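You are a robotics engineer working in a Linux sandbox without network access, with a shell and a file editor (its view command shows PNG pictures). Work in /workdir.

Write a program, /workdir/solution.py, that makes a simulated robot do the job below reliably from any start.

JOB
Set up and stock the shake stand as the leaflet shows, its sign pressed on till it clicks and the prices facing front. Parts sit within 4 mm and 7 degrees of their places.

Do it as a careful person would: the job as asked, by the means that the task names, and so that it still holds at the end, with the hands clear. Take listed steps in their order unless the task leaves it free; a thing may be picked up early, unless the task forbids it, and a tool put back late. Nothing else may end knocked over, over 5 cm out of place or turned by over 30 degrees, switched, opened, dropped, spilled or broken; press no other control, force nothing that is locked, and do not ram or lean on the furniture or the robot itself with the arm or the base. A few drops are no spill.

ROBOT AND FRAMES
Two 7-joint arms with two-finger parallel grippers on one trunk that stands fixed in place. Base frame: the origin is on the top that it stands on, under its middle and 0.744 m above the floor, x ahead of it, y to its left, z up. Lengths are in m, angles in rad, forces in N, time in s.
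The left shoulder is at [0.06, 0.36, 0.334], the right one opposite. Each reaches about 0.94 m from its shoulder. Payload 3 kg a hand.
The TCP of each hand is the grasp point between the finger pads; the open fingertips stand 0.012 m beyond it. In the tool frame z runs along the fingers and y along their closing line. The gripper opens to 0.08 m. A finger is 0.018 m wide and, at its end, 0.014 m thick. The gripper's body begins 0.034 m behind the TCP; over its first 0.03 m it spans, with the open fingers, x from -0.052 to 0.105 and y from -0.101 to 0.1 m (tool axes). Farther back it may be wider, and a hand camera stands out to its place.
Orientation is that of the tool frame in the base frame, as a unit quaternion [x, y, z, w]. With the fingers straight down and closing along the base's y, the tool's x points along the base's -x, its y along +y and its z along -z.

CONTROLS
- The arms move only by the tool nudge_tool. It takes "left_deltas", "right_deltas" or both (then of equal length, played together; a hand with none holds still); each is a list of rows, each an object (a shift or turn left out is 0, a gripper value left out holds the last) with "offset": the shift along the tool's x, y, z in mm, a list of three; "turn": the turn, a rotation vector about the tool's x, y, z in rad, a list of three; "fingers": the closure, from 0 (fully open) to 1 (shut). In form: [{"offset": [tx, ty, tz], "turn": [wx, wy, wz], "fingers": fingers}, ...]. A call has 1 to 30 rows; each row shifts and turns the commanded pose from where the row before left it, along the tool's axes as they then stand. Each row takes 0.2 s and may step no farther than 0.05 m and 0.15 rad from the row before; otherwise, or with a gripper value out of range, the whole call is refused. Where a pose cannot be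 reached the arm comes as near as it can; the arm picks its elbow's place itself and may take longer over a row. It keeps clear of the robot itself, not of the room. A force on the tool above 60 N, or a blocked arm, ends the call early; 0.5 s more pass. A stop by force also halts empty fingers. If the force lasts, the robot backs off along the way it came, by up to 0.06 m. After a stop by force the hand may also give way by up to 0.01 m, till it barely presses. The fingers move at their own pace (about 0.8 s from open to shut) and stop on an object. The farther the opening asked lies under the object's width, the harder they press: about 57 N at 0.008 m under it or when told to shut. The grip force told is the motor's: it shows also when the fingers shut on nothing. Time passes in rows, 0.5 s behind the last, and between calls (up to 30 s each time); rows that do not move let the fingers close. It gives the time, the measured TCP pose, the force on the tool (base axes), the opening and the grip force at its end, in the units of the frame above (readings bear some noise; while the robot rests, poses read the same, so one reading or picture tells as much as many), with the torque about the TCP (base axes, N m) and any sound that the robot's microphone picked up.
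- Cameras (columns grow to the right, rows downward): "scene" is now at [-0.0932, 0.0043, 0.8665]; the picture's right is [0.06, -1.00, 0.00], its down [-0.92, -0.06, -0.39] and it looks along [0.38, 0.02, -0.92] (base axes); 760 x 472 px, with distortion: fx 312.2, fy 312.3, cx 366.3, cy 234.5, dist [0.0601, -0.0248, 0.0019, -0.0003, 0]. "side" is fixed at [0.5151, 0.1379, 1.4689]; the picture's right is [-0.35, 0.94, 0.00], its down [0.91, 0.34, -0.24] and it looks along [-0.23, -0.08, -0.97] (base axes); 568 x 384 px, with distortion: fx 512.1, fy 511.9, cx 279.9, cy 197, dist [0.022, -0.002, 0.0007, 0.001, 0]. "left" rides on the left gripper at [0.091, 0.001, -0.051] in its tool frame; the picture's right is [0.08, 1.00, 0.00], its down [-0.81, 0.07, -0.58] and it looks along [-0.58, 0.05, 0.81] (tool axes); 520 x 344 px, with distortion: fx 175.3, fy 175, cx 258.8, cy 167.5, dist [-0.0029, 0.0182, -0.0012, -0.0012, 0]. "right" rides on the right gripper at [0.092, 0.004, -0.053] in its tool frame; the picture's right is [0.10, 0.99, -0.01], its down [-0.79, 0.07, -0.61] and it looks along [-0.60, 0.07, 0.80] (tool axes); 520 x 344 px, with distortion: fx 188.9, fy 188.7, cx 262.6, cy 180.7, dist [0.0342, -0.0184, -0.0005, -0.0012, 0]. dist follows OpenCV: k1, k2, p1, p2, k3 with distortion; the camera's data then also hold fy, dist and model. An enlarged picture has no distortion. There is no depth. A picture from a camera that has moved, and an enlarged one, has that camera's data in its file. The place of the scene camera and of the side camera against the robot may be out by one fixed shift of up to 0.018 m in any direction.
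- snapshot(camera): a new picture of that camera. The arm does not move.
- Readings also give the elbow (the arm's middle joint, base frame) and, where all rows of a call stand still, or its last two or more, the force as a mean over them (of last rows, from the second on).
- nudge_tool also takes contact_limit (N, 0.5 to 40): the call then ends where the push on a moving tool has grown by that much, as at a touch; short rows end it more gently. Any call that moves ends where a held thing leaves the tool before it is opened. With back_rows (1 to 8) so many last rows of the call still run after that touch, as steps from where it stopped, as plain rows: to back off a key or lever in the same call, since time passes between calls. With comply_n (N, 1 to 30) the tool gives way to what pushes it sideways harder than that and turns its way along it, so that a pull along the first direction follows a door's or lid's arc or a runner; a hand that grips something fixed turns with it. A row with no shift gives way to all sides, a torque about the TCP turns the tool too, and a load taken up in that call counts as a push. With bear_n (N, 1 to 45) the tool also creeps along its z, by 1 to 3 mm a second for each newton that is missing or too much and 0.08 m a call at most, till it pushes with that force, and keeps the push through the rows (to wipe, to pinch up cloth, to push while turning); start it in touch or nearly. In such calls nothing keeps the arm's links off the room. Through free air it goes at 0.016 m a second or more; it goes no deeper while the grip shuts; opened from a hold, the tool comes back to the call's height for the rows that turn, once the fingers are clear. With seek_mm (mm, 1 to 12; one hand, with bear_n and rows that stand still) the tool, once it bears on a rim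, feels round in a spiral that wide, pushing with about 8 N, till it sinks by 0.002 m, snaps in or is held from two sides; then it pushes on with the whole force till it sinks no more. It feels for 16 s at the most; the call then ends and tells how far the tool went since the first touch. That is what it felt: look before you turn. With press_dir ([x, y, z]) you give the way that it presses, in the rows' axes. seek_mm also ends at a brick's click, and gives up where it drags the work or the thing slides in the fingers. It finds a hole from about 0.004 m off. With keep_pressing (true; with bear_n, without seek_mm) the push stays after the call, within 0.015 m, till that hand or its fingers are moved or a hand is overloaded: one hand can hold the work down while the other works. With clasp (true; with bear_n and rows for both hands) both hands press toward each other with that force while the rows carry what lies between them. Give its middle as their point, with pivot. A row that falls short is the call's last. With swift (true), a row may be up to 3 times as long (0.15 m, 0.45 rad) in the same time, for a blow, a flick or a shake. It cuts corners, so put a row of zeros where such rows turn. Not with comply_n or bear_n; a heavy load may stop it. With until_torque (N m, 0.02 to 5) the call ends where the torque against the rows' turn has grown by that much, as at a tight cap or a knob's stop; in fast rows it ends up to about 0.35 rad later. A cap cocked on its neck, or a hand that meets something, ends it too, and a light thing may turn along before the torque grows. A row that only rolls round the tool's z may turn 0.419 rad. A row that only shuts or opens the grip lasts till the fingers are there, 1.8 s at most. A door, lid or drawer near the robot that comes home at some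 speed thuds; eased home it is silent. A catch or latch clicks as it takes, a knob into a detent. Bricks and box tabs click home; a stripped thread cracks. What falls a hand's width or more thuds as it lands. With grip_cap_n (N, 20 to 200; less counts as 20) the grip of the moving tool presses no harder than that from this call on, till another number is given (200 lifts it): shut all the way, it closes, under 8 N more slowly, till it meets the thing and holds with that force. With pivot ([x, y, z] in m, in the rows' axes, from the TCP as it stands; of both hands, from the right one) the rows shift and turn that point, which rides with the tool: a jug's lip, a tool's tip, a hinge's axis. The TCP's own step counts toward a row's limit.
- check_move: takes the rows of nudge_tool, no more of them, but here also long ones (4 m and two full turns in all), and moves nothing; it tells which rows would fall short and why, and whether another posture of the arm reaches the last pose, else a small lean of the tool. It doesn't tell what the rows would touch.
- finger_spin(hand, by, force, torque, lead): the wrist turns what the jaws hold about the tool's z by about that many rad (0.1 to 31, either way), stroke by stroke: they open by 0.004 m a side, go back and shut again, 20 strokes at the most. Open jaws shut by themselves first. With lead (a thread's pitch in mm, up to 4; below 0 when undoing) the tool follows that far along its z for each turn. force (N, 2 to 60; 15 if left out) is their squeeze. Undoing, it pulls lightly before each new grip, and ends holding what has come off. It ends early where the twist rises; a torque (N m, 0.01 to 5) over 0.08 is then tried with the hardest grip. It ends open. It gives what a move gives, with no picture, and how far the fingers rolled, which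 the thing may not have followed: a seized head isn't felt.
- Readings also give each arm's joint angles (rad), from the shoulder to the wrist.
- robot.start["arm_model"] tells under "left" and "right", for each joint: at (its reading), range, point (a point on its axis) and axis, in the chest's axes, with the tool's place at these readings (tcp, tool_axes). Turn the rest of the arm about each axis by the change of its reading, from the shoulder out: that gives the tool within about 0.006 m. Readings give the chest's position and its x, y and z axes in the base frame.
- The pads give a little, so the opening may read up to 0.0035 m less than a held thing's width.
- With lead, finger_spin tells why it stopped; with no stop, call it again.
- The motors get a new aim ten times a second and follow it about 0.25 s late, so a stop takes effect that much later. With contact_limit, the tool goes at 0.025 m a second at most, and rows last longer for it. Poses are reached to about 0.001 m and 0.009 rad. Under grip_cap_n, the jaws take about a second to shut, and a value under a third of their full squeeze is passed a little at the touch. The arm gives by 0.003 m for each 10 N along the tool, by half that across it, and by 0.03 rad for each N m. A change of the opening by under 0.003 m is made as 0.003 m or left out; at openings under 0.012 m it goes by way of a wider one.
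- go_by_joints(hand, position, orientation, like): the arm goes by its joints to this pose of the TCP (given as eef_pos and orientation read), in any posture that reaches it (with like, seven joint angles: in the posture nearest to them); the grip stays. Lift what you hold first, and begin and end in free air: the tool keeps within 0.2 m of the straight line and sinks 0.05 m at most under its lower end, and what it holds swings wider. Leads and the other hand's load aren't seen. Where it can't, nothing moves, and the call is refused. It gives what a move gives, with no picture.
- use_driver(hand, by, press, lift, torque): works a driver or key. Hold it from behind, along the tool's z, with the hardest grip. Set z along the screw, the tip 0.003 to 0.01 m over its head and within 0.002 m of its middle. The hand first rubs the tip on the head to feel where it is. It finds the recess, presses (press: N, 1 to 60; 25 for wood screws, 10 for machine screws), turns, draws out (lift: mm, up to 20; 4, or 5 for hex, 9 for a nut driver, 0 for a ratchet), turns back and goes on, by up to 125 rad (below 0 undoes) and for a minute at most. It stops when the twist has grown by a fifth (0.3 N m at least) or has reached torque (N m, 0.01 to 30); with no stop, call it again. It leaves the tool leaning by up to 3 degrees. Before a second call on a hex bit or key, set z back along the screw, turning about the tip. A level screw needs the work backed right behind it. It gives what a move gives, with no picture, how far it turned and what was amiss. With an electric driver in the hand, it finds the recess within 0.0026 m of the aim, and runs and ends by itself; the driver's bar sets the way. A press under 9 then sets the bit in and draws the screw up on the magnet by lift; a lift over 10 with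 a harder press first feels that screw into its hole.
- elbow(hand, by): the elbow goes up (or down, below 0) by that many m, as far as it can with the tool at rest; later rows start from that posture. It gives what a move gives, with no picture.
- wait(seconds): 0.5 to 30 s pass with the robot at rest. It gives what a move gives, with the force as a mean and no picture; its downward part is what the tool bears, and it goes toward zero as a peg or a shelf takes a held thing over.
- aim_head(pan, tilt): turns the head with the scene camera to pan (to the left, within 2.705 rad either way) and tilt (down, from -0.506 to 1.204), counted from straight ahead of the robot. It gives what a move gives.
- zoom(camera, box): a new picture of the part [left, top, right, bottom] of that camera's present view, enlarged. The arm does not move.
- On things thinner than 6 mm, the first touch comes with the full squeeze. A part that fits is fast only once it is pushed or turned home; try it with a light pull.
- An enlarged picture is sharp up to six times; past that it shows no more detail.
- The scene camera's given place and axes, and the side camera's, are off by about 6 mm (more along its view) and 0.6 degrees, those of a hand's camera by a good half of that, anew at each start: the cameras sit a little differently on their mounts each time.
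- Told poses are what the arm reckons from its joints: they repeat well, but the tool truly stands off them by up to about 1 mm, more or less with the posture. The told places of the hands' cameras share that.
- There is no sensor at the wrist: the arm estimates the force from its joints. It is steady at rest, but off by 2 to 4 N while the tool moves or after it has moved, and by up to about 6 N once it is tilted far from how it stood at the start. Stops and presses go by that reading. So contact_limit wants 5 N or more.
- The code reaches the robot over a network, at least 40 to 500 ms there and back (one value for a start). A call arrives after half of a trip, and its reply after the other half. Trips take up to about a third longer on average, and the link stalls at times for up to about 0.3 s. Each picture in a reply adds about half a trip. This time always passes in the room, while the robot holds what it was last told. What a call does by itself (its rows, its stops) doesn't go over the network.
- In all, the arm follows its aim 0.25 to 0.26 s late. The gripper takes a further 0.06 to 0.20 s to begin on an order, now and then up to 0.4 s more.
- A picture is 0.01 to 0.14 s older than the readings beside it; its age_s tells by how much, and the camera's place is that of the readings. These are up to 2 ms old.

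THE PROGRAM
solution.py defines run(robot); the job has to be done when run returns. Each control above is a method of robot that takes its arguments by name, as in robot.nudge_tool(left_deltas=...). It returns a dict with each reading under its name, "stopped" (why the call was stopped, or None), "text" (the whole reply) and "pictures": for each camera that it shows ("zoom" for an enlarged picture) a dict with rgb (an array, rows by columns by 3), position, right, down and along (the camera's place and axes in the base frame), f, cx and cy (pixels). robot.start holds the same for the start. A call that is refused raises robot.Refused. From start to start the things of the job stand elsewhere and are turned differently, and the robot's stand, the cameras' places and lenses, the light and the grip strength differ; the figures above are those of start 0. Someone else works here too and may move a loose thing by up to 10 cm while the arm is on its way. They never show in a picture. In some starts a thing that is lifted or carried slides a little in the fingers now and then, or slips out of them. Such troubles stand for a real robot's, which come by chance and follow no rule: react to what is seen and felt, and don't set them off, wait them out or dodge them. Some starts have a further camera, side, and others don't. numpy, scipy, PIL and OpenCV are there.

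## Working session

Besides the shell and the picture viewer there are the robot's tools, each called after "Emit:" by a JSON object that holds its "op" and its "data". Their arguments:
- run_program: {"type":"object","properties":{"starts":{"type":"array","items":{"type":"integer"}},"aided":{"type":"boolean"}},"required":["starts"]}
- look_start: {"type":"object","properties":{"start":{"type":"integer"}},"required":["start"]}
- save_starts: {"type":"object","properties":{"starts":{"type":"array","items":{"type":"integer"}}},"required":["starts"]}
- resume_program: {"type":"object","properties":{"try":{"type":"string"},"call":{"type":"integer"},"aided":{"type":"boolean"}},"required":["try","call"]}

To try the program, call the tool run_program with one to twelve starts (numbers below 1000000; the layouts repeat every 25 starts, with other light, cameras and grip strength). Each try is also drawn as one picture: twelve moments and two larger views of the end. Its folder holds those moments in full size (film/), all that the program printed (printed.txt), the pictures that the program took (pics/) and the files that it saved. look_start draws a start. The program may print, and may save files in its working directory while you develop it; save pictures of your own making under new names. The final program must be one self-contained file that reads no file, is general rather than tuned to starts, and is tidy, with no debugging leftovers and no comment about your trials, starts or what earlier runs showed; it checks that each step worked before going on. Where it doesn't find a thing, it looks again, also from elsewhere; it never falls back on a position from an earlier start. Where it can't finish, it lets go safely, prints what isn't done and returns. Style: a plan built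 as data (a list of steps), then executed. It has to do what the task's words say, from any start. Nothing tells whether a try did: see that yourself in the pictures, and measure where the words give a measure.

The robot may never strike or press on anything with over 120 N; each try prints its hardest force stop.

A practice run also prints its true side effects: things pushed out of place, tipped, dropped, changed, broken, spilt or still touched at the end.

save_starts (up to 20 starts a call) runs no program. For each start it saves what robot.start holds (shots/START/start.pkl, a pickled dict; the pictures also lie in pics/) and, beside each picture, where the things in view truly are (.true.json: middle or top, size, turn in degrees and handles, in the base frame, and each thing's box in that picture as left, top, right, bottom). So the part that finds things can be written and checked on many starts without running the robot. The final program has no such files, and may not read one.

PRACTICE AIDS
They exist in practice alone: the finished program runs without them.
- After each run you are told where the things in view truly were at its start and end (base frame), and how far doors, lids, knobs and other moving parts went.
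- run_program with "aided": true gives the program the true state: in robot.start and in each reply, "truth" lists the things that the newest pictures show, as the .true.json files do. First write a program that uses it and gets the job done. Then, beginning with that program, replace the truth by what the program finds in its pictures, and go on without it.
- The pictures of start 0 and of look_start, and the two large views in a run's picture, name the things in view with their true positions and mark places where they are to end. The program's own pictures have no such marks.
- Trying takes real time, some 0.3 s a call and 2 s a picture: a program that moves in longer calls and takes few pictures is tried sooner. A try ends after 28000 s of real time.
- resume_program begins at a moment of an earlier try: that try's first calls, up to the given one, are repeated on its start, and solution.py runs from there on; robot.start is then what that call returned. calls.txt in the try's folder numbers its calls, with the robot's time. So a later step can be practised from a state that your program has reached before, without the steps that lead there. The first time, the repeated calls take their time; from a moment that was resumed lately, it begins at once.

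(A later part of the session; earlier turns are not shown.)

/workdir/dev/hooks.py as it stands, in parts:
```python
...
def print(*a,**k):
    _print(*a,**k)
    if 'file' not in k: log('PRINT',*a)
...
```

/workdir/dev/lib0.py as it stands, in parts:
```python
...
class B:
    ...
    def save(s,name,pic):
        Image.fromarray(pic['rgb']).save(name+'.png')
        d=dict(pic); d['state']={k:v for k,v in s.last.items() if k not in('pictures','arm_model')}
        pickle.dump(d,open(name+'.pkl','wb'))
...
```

```bash
cd /workdir && md5sum solution.py runs/046_start502/solution.py && cat > dev/t70.py <<'E'
import numpy as np
# base; panel; sign; 2 dividers; 3 tickets (x y z yaw); 6 bottles (x y z)
D={502:"374 146 14 -8;385 216 79 -9;385 216 172 172;404 144 33 -8;345 152 33 -8;304 83 25 -9;363 75 25 -9;423 66 25 -7;311 132 66;320 185 66;379 176 66;371 121 66;430 114 66;439 167 66",
503:"370 66 15 0;370 136 79 180;370 136 172 -180;340 69 34 0;400 69 34 0;310 -4 26 0;369 -5 26 -1;430 -5 26 0;312 96 66;311 42 66;371 95 66;370 42 66;429 43 66;430 94 66",
505:"392 -178 20 106;329 -196 80 -74;329 -196 167 106;382 -152 38 106;397 -205 38 106;471 -214 30 106;457 -160 30 105;441 -106 30 106;428 -225 68;381 -238 68;414 -170 68;366 -184 68;398 -118 68;350 -131 68",
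506:"385 128 16 139;337 73 83 139;337 73 180 -41;360 147 36 -41;407 106 36 139;480 144 28 139;434 184 28 138;387 226 28 139;448 106 70;412 65 70;366 106 70;400 147 70;318 146 70;354 187 70",
508:"372 87 18 111;308 64 81 -69;308 64 171 -69;380 59 36 111;360 114 36 111;457 57 29 110;437 111 29 111;416 166 29 111;415 42 68;367 24 68;346 78 68;393 96 68;324 130 68;373 149 68",
510:"321 131 20 97;248 121 86 98;248 121 183 98;322 100 39 98;314 160 39 98;402 78 31 96;394 139 31 97;386 202 31 98;298 65 73;353 71 73;288 126 73;345 133 73;337 195 73;283 188 73",
512:"309 -4 22 -96;385 -12 91 -96;385 -12 191 84;309 -36 42 84;316 27 42 84;239 68 34 -96;234 5 34 -96;226 -60 34 -96;348 55 77;289 63 77;342 -8 77;283 -1 77;278 -65 77;335 -72 77",
515:"298 63 17 121;241 27 79 122;241 27 169 -58;311 36 35 121;281 85 35 121;387 49 27 121;358 98 27 121;327 148 27 121;349 26 66;303 -1 66;318 76 66;273 47 66;288 123 66;244 96 66",
517:"335 81 16 88;259 84 86 88;259 84 186 88;331 49 37 87;334 113 37 88;410 13 28 88;412 77 28 88;415 143 28 88;358 16 72;300 18 72;302 83 72;361 79 72;306 147 72;363 144 72",
520:"452 90 15 96;381 83 80 -84;381 83 173 -84;453 60 34 96;446 119 34 -84;529 38 26 96;523 97 26 96;517 158 26 96;482 33 67;427 27 67;477 92 67;423 87 67;470 152 67;415 146 67",
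522:"338 116 16 176;332 48 78 176;332 48 169 -5;367 112 34 -4;309 116 34 176;402 181 26 176;344 186 26 175;285 190 26 176;393 83 66;398 136 66;334 87 66;341 139 66;277 90 66;282 144 66",
523:"472 -32 17 -162;494 -104 86 -162;494 -104 185 -162;443 -45 37 -162;503 -26 37 18;510 59 29 -162;449 40 29 -162;388 20 29 -162;524 11 72;542 -43 72;482 -63 72;465 -10 72;421 -81 72;403 -28 72"}
for k,t in D.items():
    r=[np.array(x.split(),float) for x in t.split(';')];b=r[0];a=np.radians(b[3]);R=np.array([[np.cos(a),np.sin(a)],[-np.sin(a),np.cos(a)]])
    L=[R@(x[:2]-b[:2]) for x in r];s=(r[2][2]-b[2])/158.7
    G=[('panel',[1],[(0,71.55)],180),('sign',[2],[(0,71.55)],180),('div',[3,4],[(-30,3.6),(30,3.6)],180),('tick',[5,6,7],[(x,-71.3) for x in(-60,0,60)],360),('bot',range(8,14),[(x,y) for x in(-60,0,60) for y in(30.6,-23.4)],0)]
    o=[]
    for n,ids,P,m in G:
        e=max(min(np.linalg.norm(L[i]-np.array(p)*s) for i in ids) for p in P)
        y=max(abs((r[i][3]-b[3]+m/2)%m-m/2) for i in ids) if m else 0
        z=[(r[i][2]-b[2])/s for i in ids]
        o.append('%s %.1fmm %.0fdeg z%.0f-%.0f'%(n,e,y,min(z),max(z)))
    print(k,'s=%.2f'%s,' | '.join(o))
E
python dev/t70.py; ls runs/046_start502/pics | grep png | tr '\n' ' ' | cut -c1-1800
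```

```text
caf88640e7050ffbfdc74860427b617e  solution.py
caf88640e7050ffbfdc74860427b617e  runs/046_start502/solution.py
502 s=1.00 panel 1.2mm 1deg z65-65 | sign 1.2mm 0deg z159-159 | div 1.7mm 0deg z19-19 | tick 1.4mm 1deg z11-11 | bot 1.9mm 0deg z52-52
503 s=0.99 panel 0.8mm 0deg z65-65 | sign 0.8mm 0deg z159-159 | div 0.6mm 0deg z19-19 | tick 1.1mm 1deg z11-11 | bot 2.4mm 0deg z52-52
505 s=0.93 panel 0.8mm 0deg z65-65 | sign 0.8mm 0deg z159-159 | div 0.9mm 0deg z19-19 | tick 1.5mm 1deg z11-11 | bot 2.3mm 0deg z52-52
506 s=1.03 panel 1.0mm 0deg z65-65 | sign 1.0mm 0deg z159-159 | div 1.7mm 0deg z19-19 | tick 1.8mm 1deg z12-12 | bot 2.6mm 0deg z52-52
508 s=0.96 panel 1.8mm 0deg z65-65 | sign 1.8mm 0deg z159-159 | div 2.0mm 0deg z19-19 | tick 1.0mm 1deg z11-11 | bot 2.4mm 0deg z52-52
510 s=1.03 panel 1.0mm 1deg z64-64 | sign 1.0mm 1deg z159-159 | div 1.2mm 1deg z18-18 | tick 1.1mm 1deg z11-11 | bot 2.2mm 0deg z52-52
512 s=1.06 panel 0.2mm 0deg z65-65 | sign 0.2mm 0deg z159-159 | div 0.5mm 0deg z19-19 | tick 1.3mm 0deg z11-11 | bot 2.1mm 0deg z52-52
515 s=0.96 panel 1.9mm 1deg z65-65 | sign 1.9mm 1deg z159-159 | div 1.3mm 0deg z19-19 | tick 1.5mm 0deg z10-10 | bot 2.3mm 0deg z51-51
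517 s=1.07 panel 0.7mm 0deg z65-65 | sign 0.7mm 0deg z159-159 | div 1.8mm 1deg z20-20 | tick 1.5mm 0deg z11-11 | bot 1.6mm 0deg z52-52
520 s=1.00 panel 0.5mm 0deg z65-65 | sign 0.5mm 0deg z159-159 | div 1.4mm 0deg z19-19 | tick 1.3mm 0deg z11-11 | bot 1.9mm 0deg z52-52
522 s=0.96 panel 1.4mm 0deg z64-64 | sign 1.4mm 1deg z159-159 | div 1.5mm 0deg z19-19 | tick 1.9mm 1deg z10-10 | bot 2.0mm 0deg z52-52
523 s=1.06 panel 1.4mm 0deg z65-65 | sign 1.4mm 0deg z159-159 | div 0.4mm 0deg z19-19 | tick 1.0mm 0deg z11-11 | bot 1.7mm 0deg z52-52
000_left.png 000_right.png 000_scene.png 000_side.png 001_left.png 002_right.png 009_right.png 013_right.png 020_left.png 024_left.png 028_zoom.png 032_zoom.png 038_zoom.png 044_zoom.png 049_zoom.png 053_zoom.png 061_zoom.png 065_zoom.png 071_zoom.png 076_zoom.png 080_zoom.png 084_zoom.png 089_zoom.png 093_zoom.png 094_zoom.png 095_zoom.png 096_zoom.png 101_zoom.png 102_zoom.png 113_zoom.png 114_zoom.png 124_zoom.png 125_zoom.png 128_zoom.png 129_zoom.png 134_zoom.png 135_zoom.png 145_zoom.png 146_zoom.png 159_zoom.png 160_zoom.png 163_zoom.png 164_zoom.png 169_zoom.png 170_zoom.png 185_zoom.png 186_zoom.png 197_zoom.png 198_zoom.png 202_zoom.png 203_zoom.png 208_zoom.png 209_zoom.png 220_zoom.png 221_zoom.png 231_zoom.png 232_zoom.png 236_zoom.png 237_zoom.png 243_zoom.png 254_zoom.png 255_zoom.png 261_zoom.png 268_zoom.png 278_zoom.png 279_zoom.png 285_zoom.png 289_zoom.png 300_zoom.png 301_zoom.png 306_zoom.png 315_zoom.png 325_zoom.png 326_zoom.png 331_zoom.png 339_zoom.png 349_zoom.png 350_zoom.png 356_zoom.png 360_zoom.png 369_zoom.png 370_zoom.png 376_zoom.png 381_zoom.png 382_zoom.png 392_zoom.png 393_zoom.png 399_zoom.png 405_zoom.png 406_zoom.png 415_zoom.png 416_zoom.png 422_zoom.png 427_zoom.png 428_zoom.png 441_zoom.png 442_zoom.png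 447_zoom.png 452_zoom.png 453_zoom.png 454_zoom.png 455_zoom.png 458_zoom.png 459_zoom.png 462_zoom.png 463_zoom.png 
```

```bash
cd /workdir && cat > dev/t71.py <<'E'
import glob,json,sys,numpy as np
from PIL import Image,ImageDraw
runs=sorted(glob.glob('runs/%s_*'%sys.argv[1]))
for part in (0,1):
    M=Image.new('RGB',(6*300,3*198+0))
    for i,r in enumerate(runs[6*part:6*part+6]):
        z=sorted(glob.glob(r+'/pics/*_zoom.png'),key=lambda p:int(p.split('/')[-1].split('_')[0]))
        leaf=max(z[8:16],key=lambda p:np.percentile(np.asarray(Image.open(p).convert('L')),60))
        for j,p in enumerate([leaf,z[-4],z[-2]]):
            im=Image.open(p).convert('RGB');w,h=im.size
            if j==0: im=im.crop((w*.15,h*.15,w*.85,h*.85))
            im=im.resize((300,198));ImageDraw.Draw(im).text((3,3),r[-3:],fill=(255,0,0));M.paste(im,((i%2*3+j)*300,i//2*198))
    M.save('/tmp/fin%d.png'%part)
E
python dev/t71.py 046
```

```text
(no output)
```

View /tmp/fin0.png

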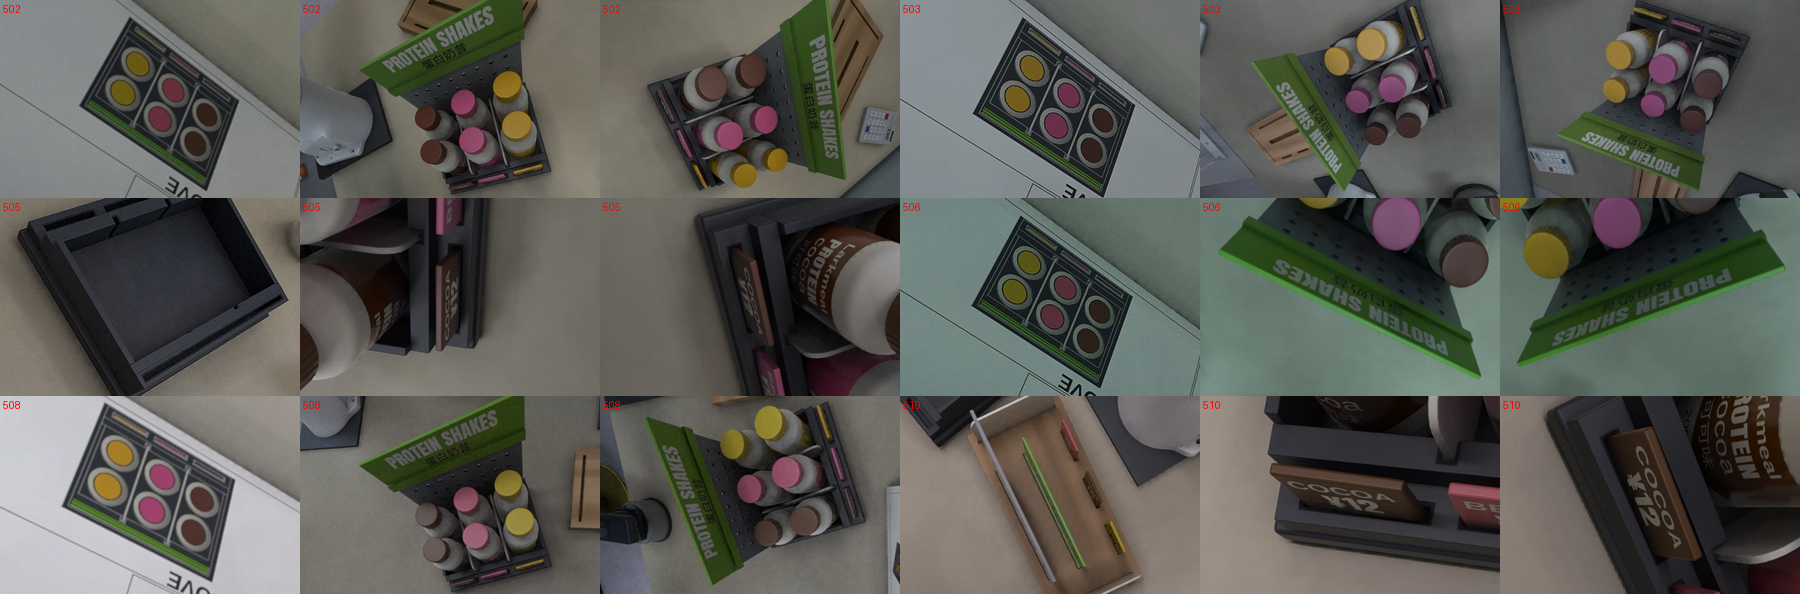

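View /tmp/fin1.png

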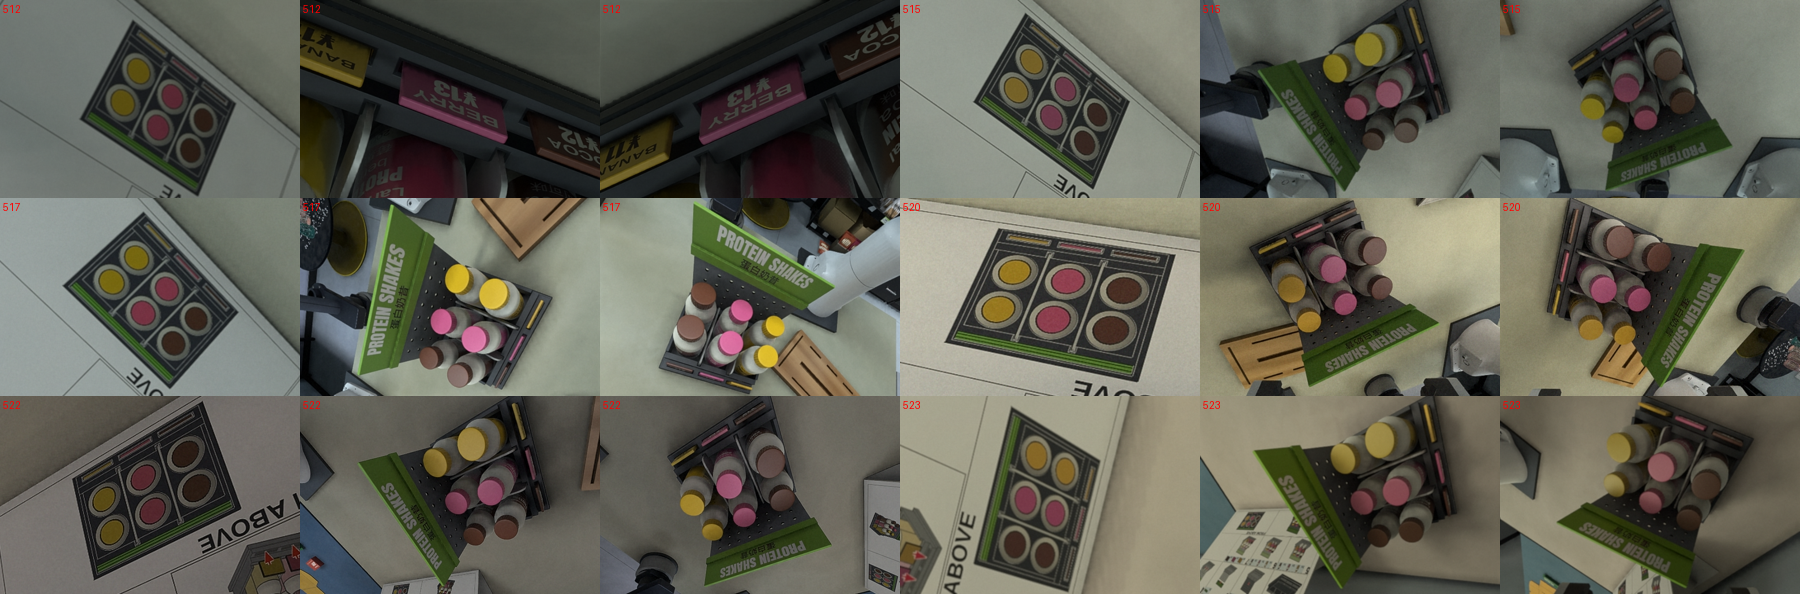

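```bash
cd /workdir && cat > dev/t72.py <<'E'
import glob,cv2,numpy as np
from PIL import Image,ImageDraw
def score(p):
    h=cv2.cvtColor(cv2.imread(p),cv2.COLOR_BGR2HSV).astype(int);s=h[...,1]>110;H=h[...,0]
    return min((s&(H>36)&(H<60)).mean(),(s&(H>150)).mean(),(s&(H>18)&(H<34)).mean())
M=Image.new('RGB',(1800,4*198))
for i,k in enumerate((505,506,510,512)):
    r='runs/046_start%d'%k
    z=sorted(glob.glob(r+'/pics/*_zoom.png'),key=lambda p:int(p.split('/')[-1].split('_')[0]))
    leaf=next(p for p in z[9:20] if score(p)>0.0012)
    for j,p in enumerate([leaf,z[-3],z[-1],z[-8],z[-6],sorted(glob.glob(r+'/film/*'))[-1]]):
        im=Image.open(p).convert('RGB').resize((300,198));ImageDraw.Draw(im).text((3,3),str(k),fill=(255,0,0));M.paste(im,(j*300,i*198))
M.save('/tmp/fin2.png')
E
python dev/t72.py; cat src/*.py | cmp - solution.py && echo "solution.py = sources, no hooks"; grep -n "print(" solution.py
```

```text
solution.py = sources, no hooks
3004:            print(f"{step.title}: {trouble}")
3014:            print(f"Not done: {'; '.join(later.title for later in plan[number:])}.")
3016:    print("The stand is set up and stocked.")
```

View /tmp/fin2.png

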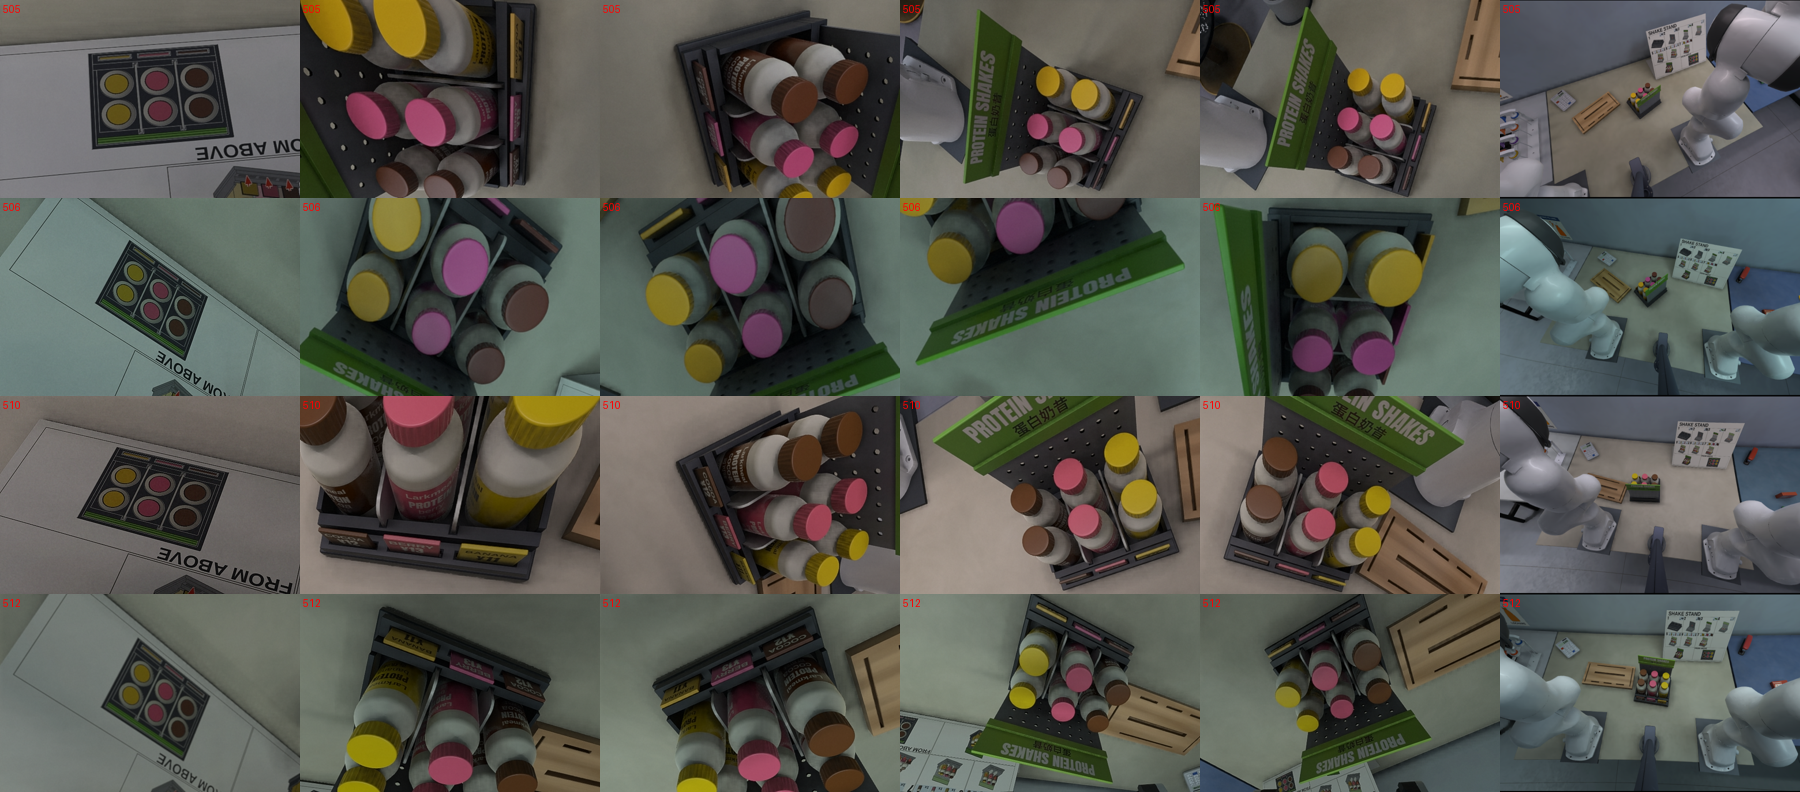

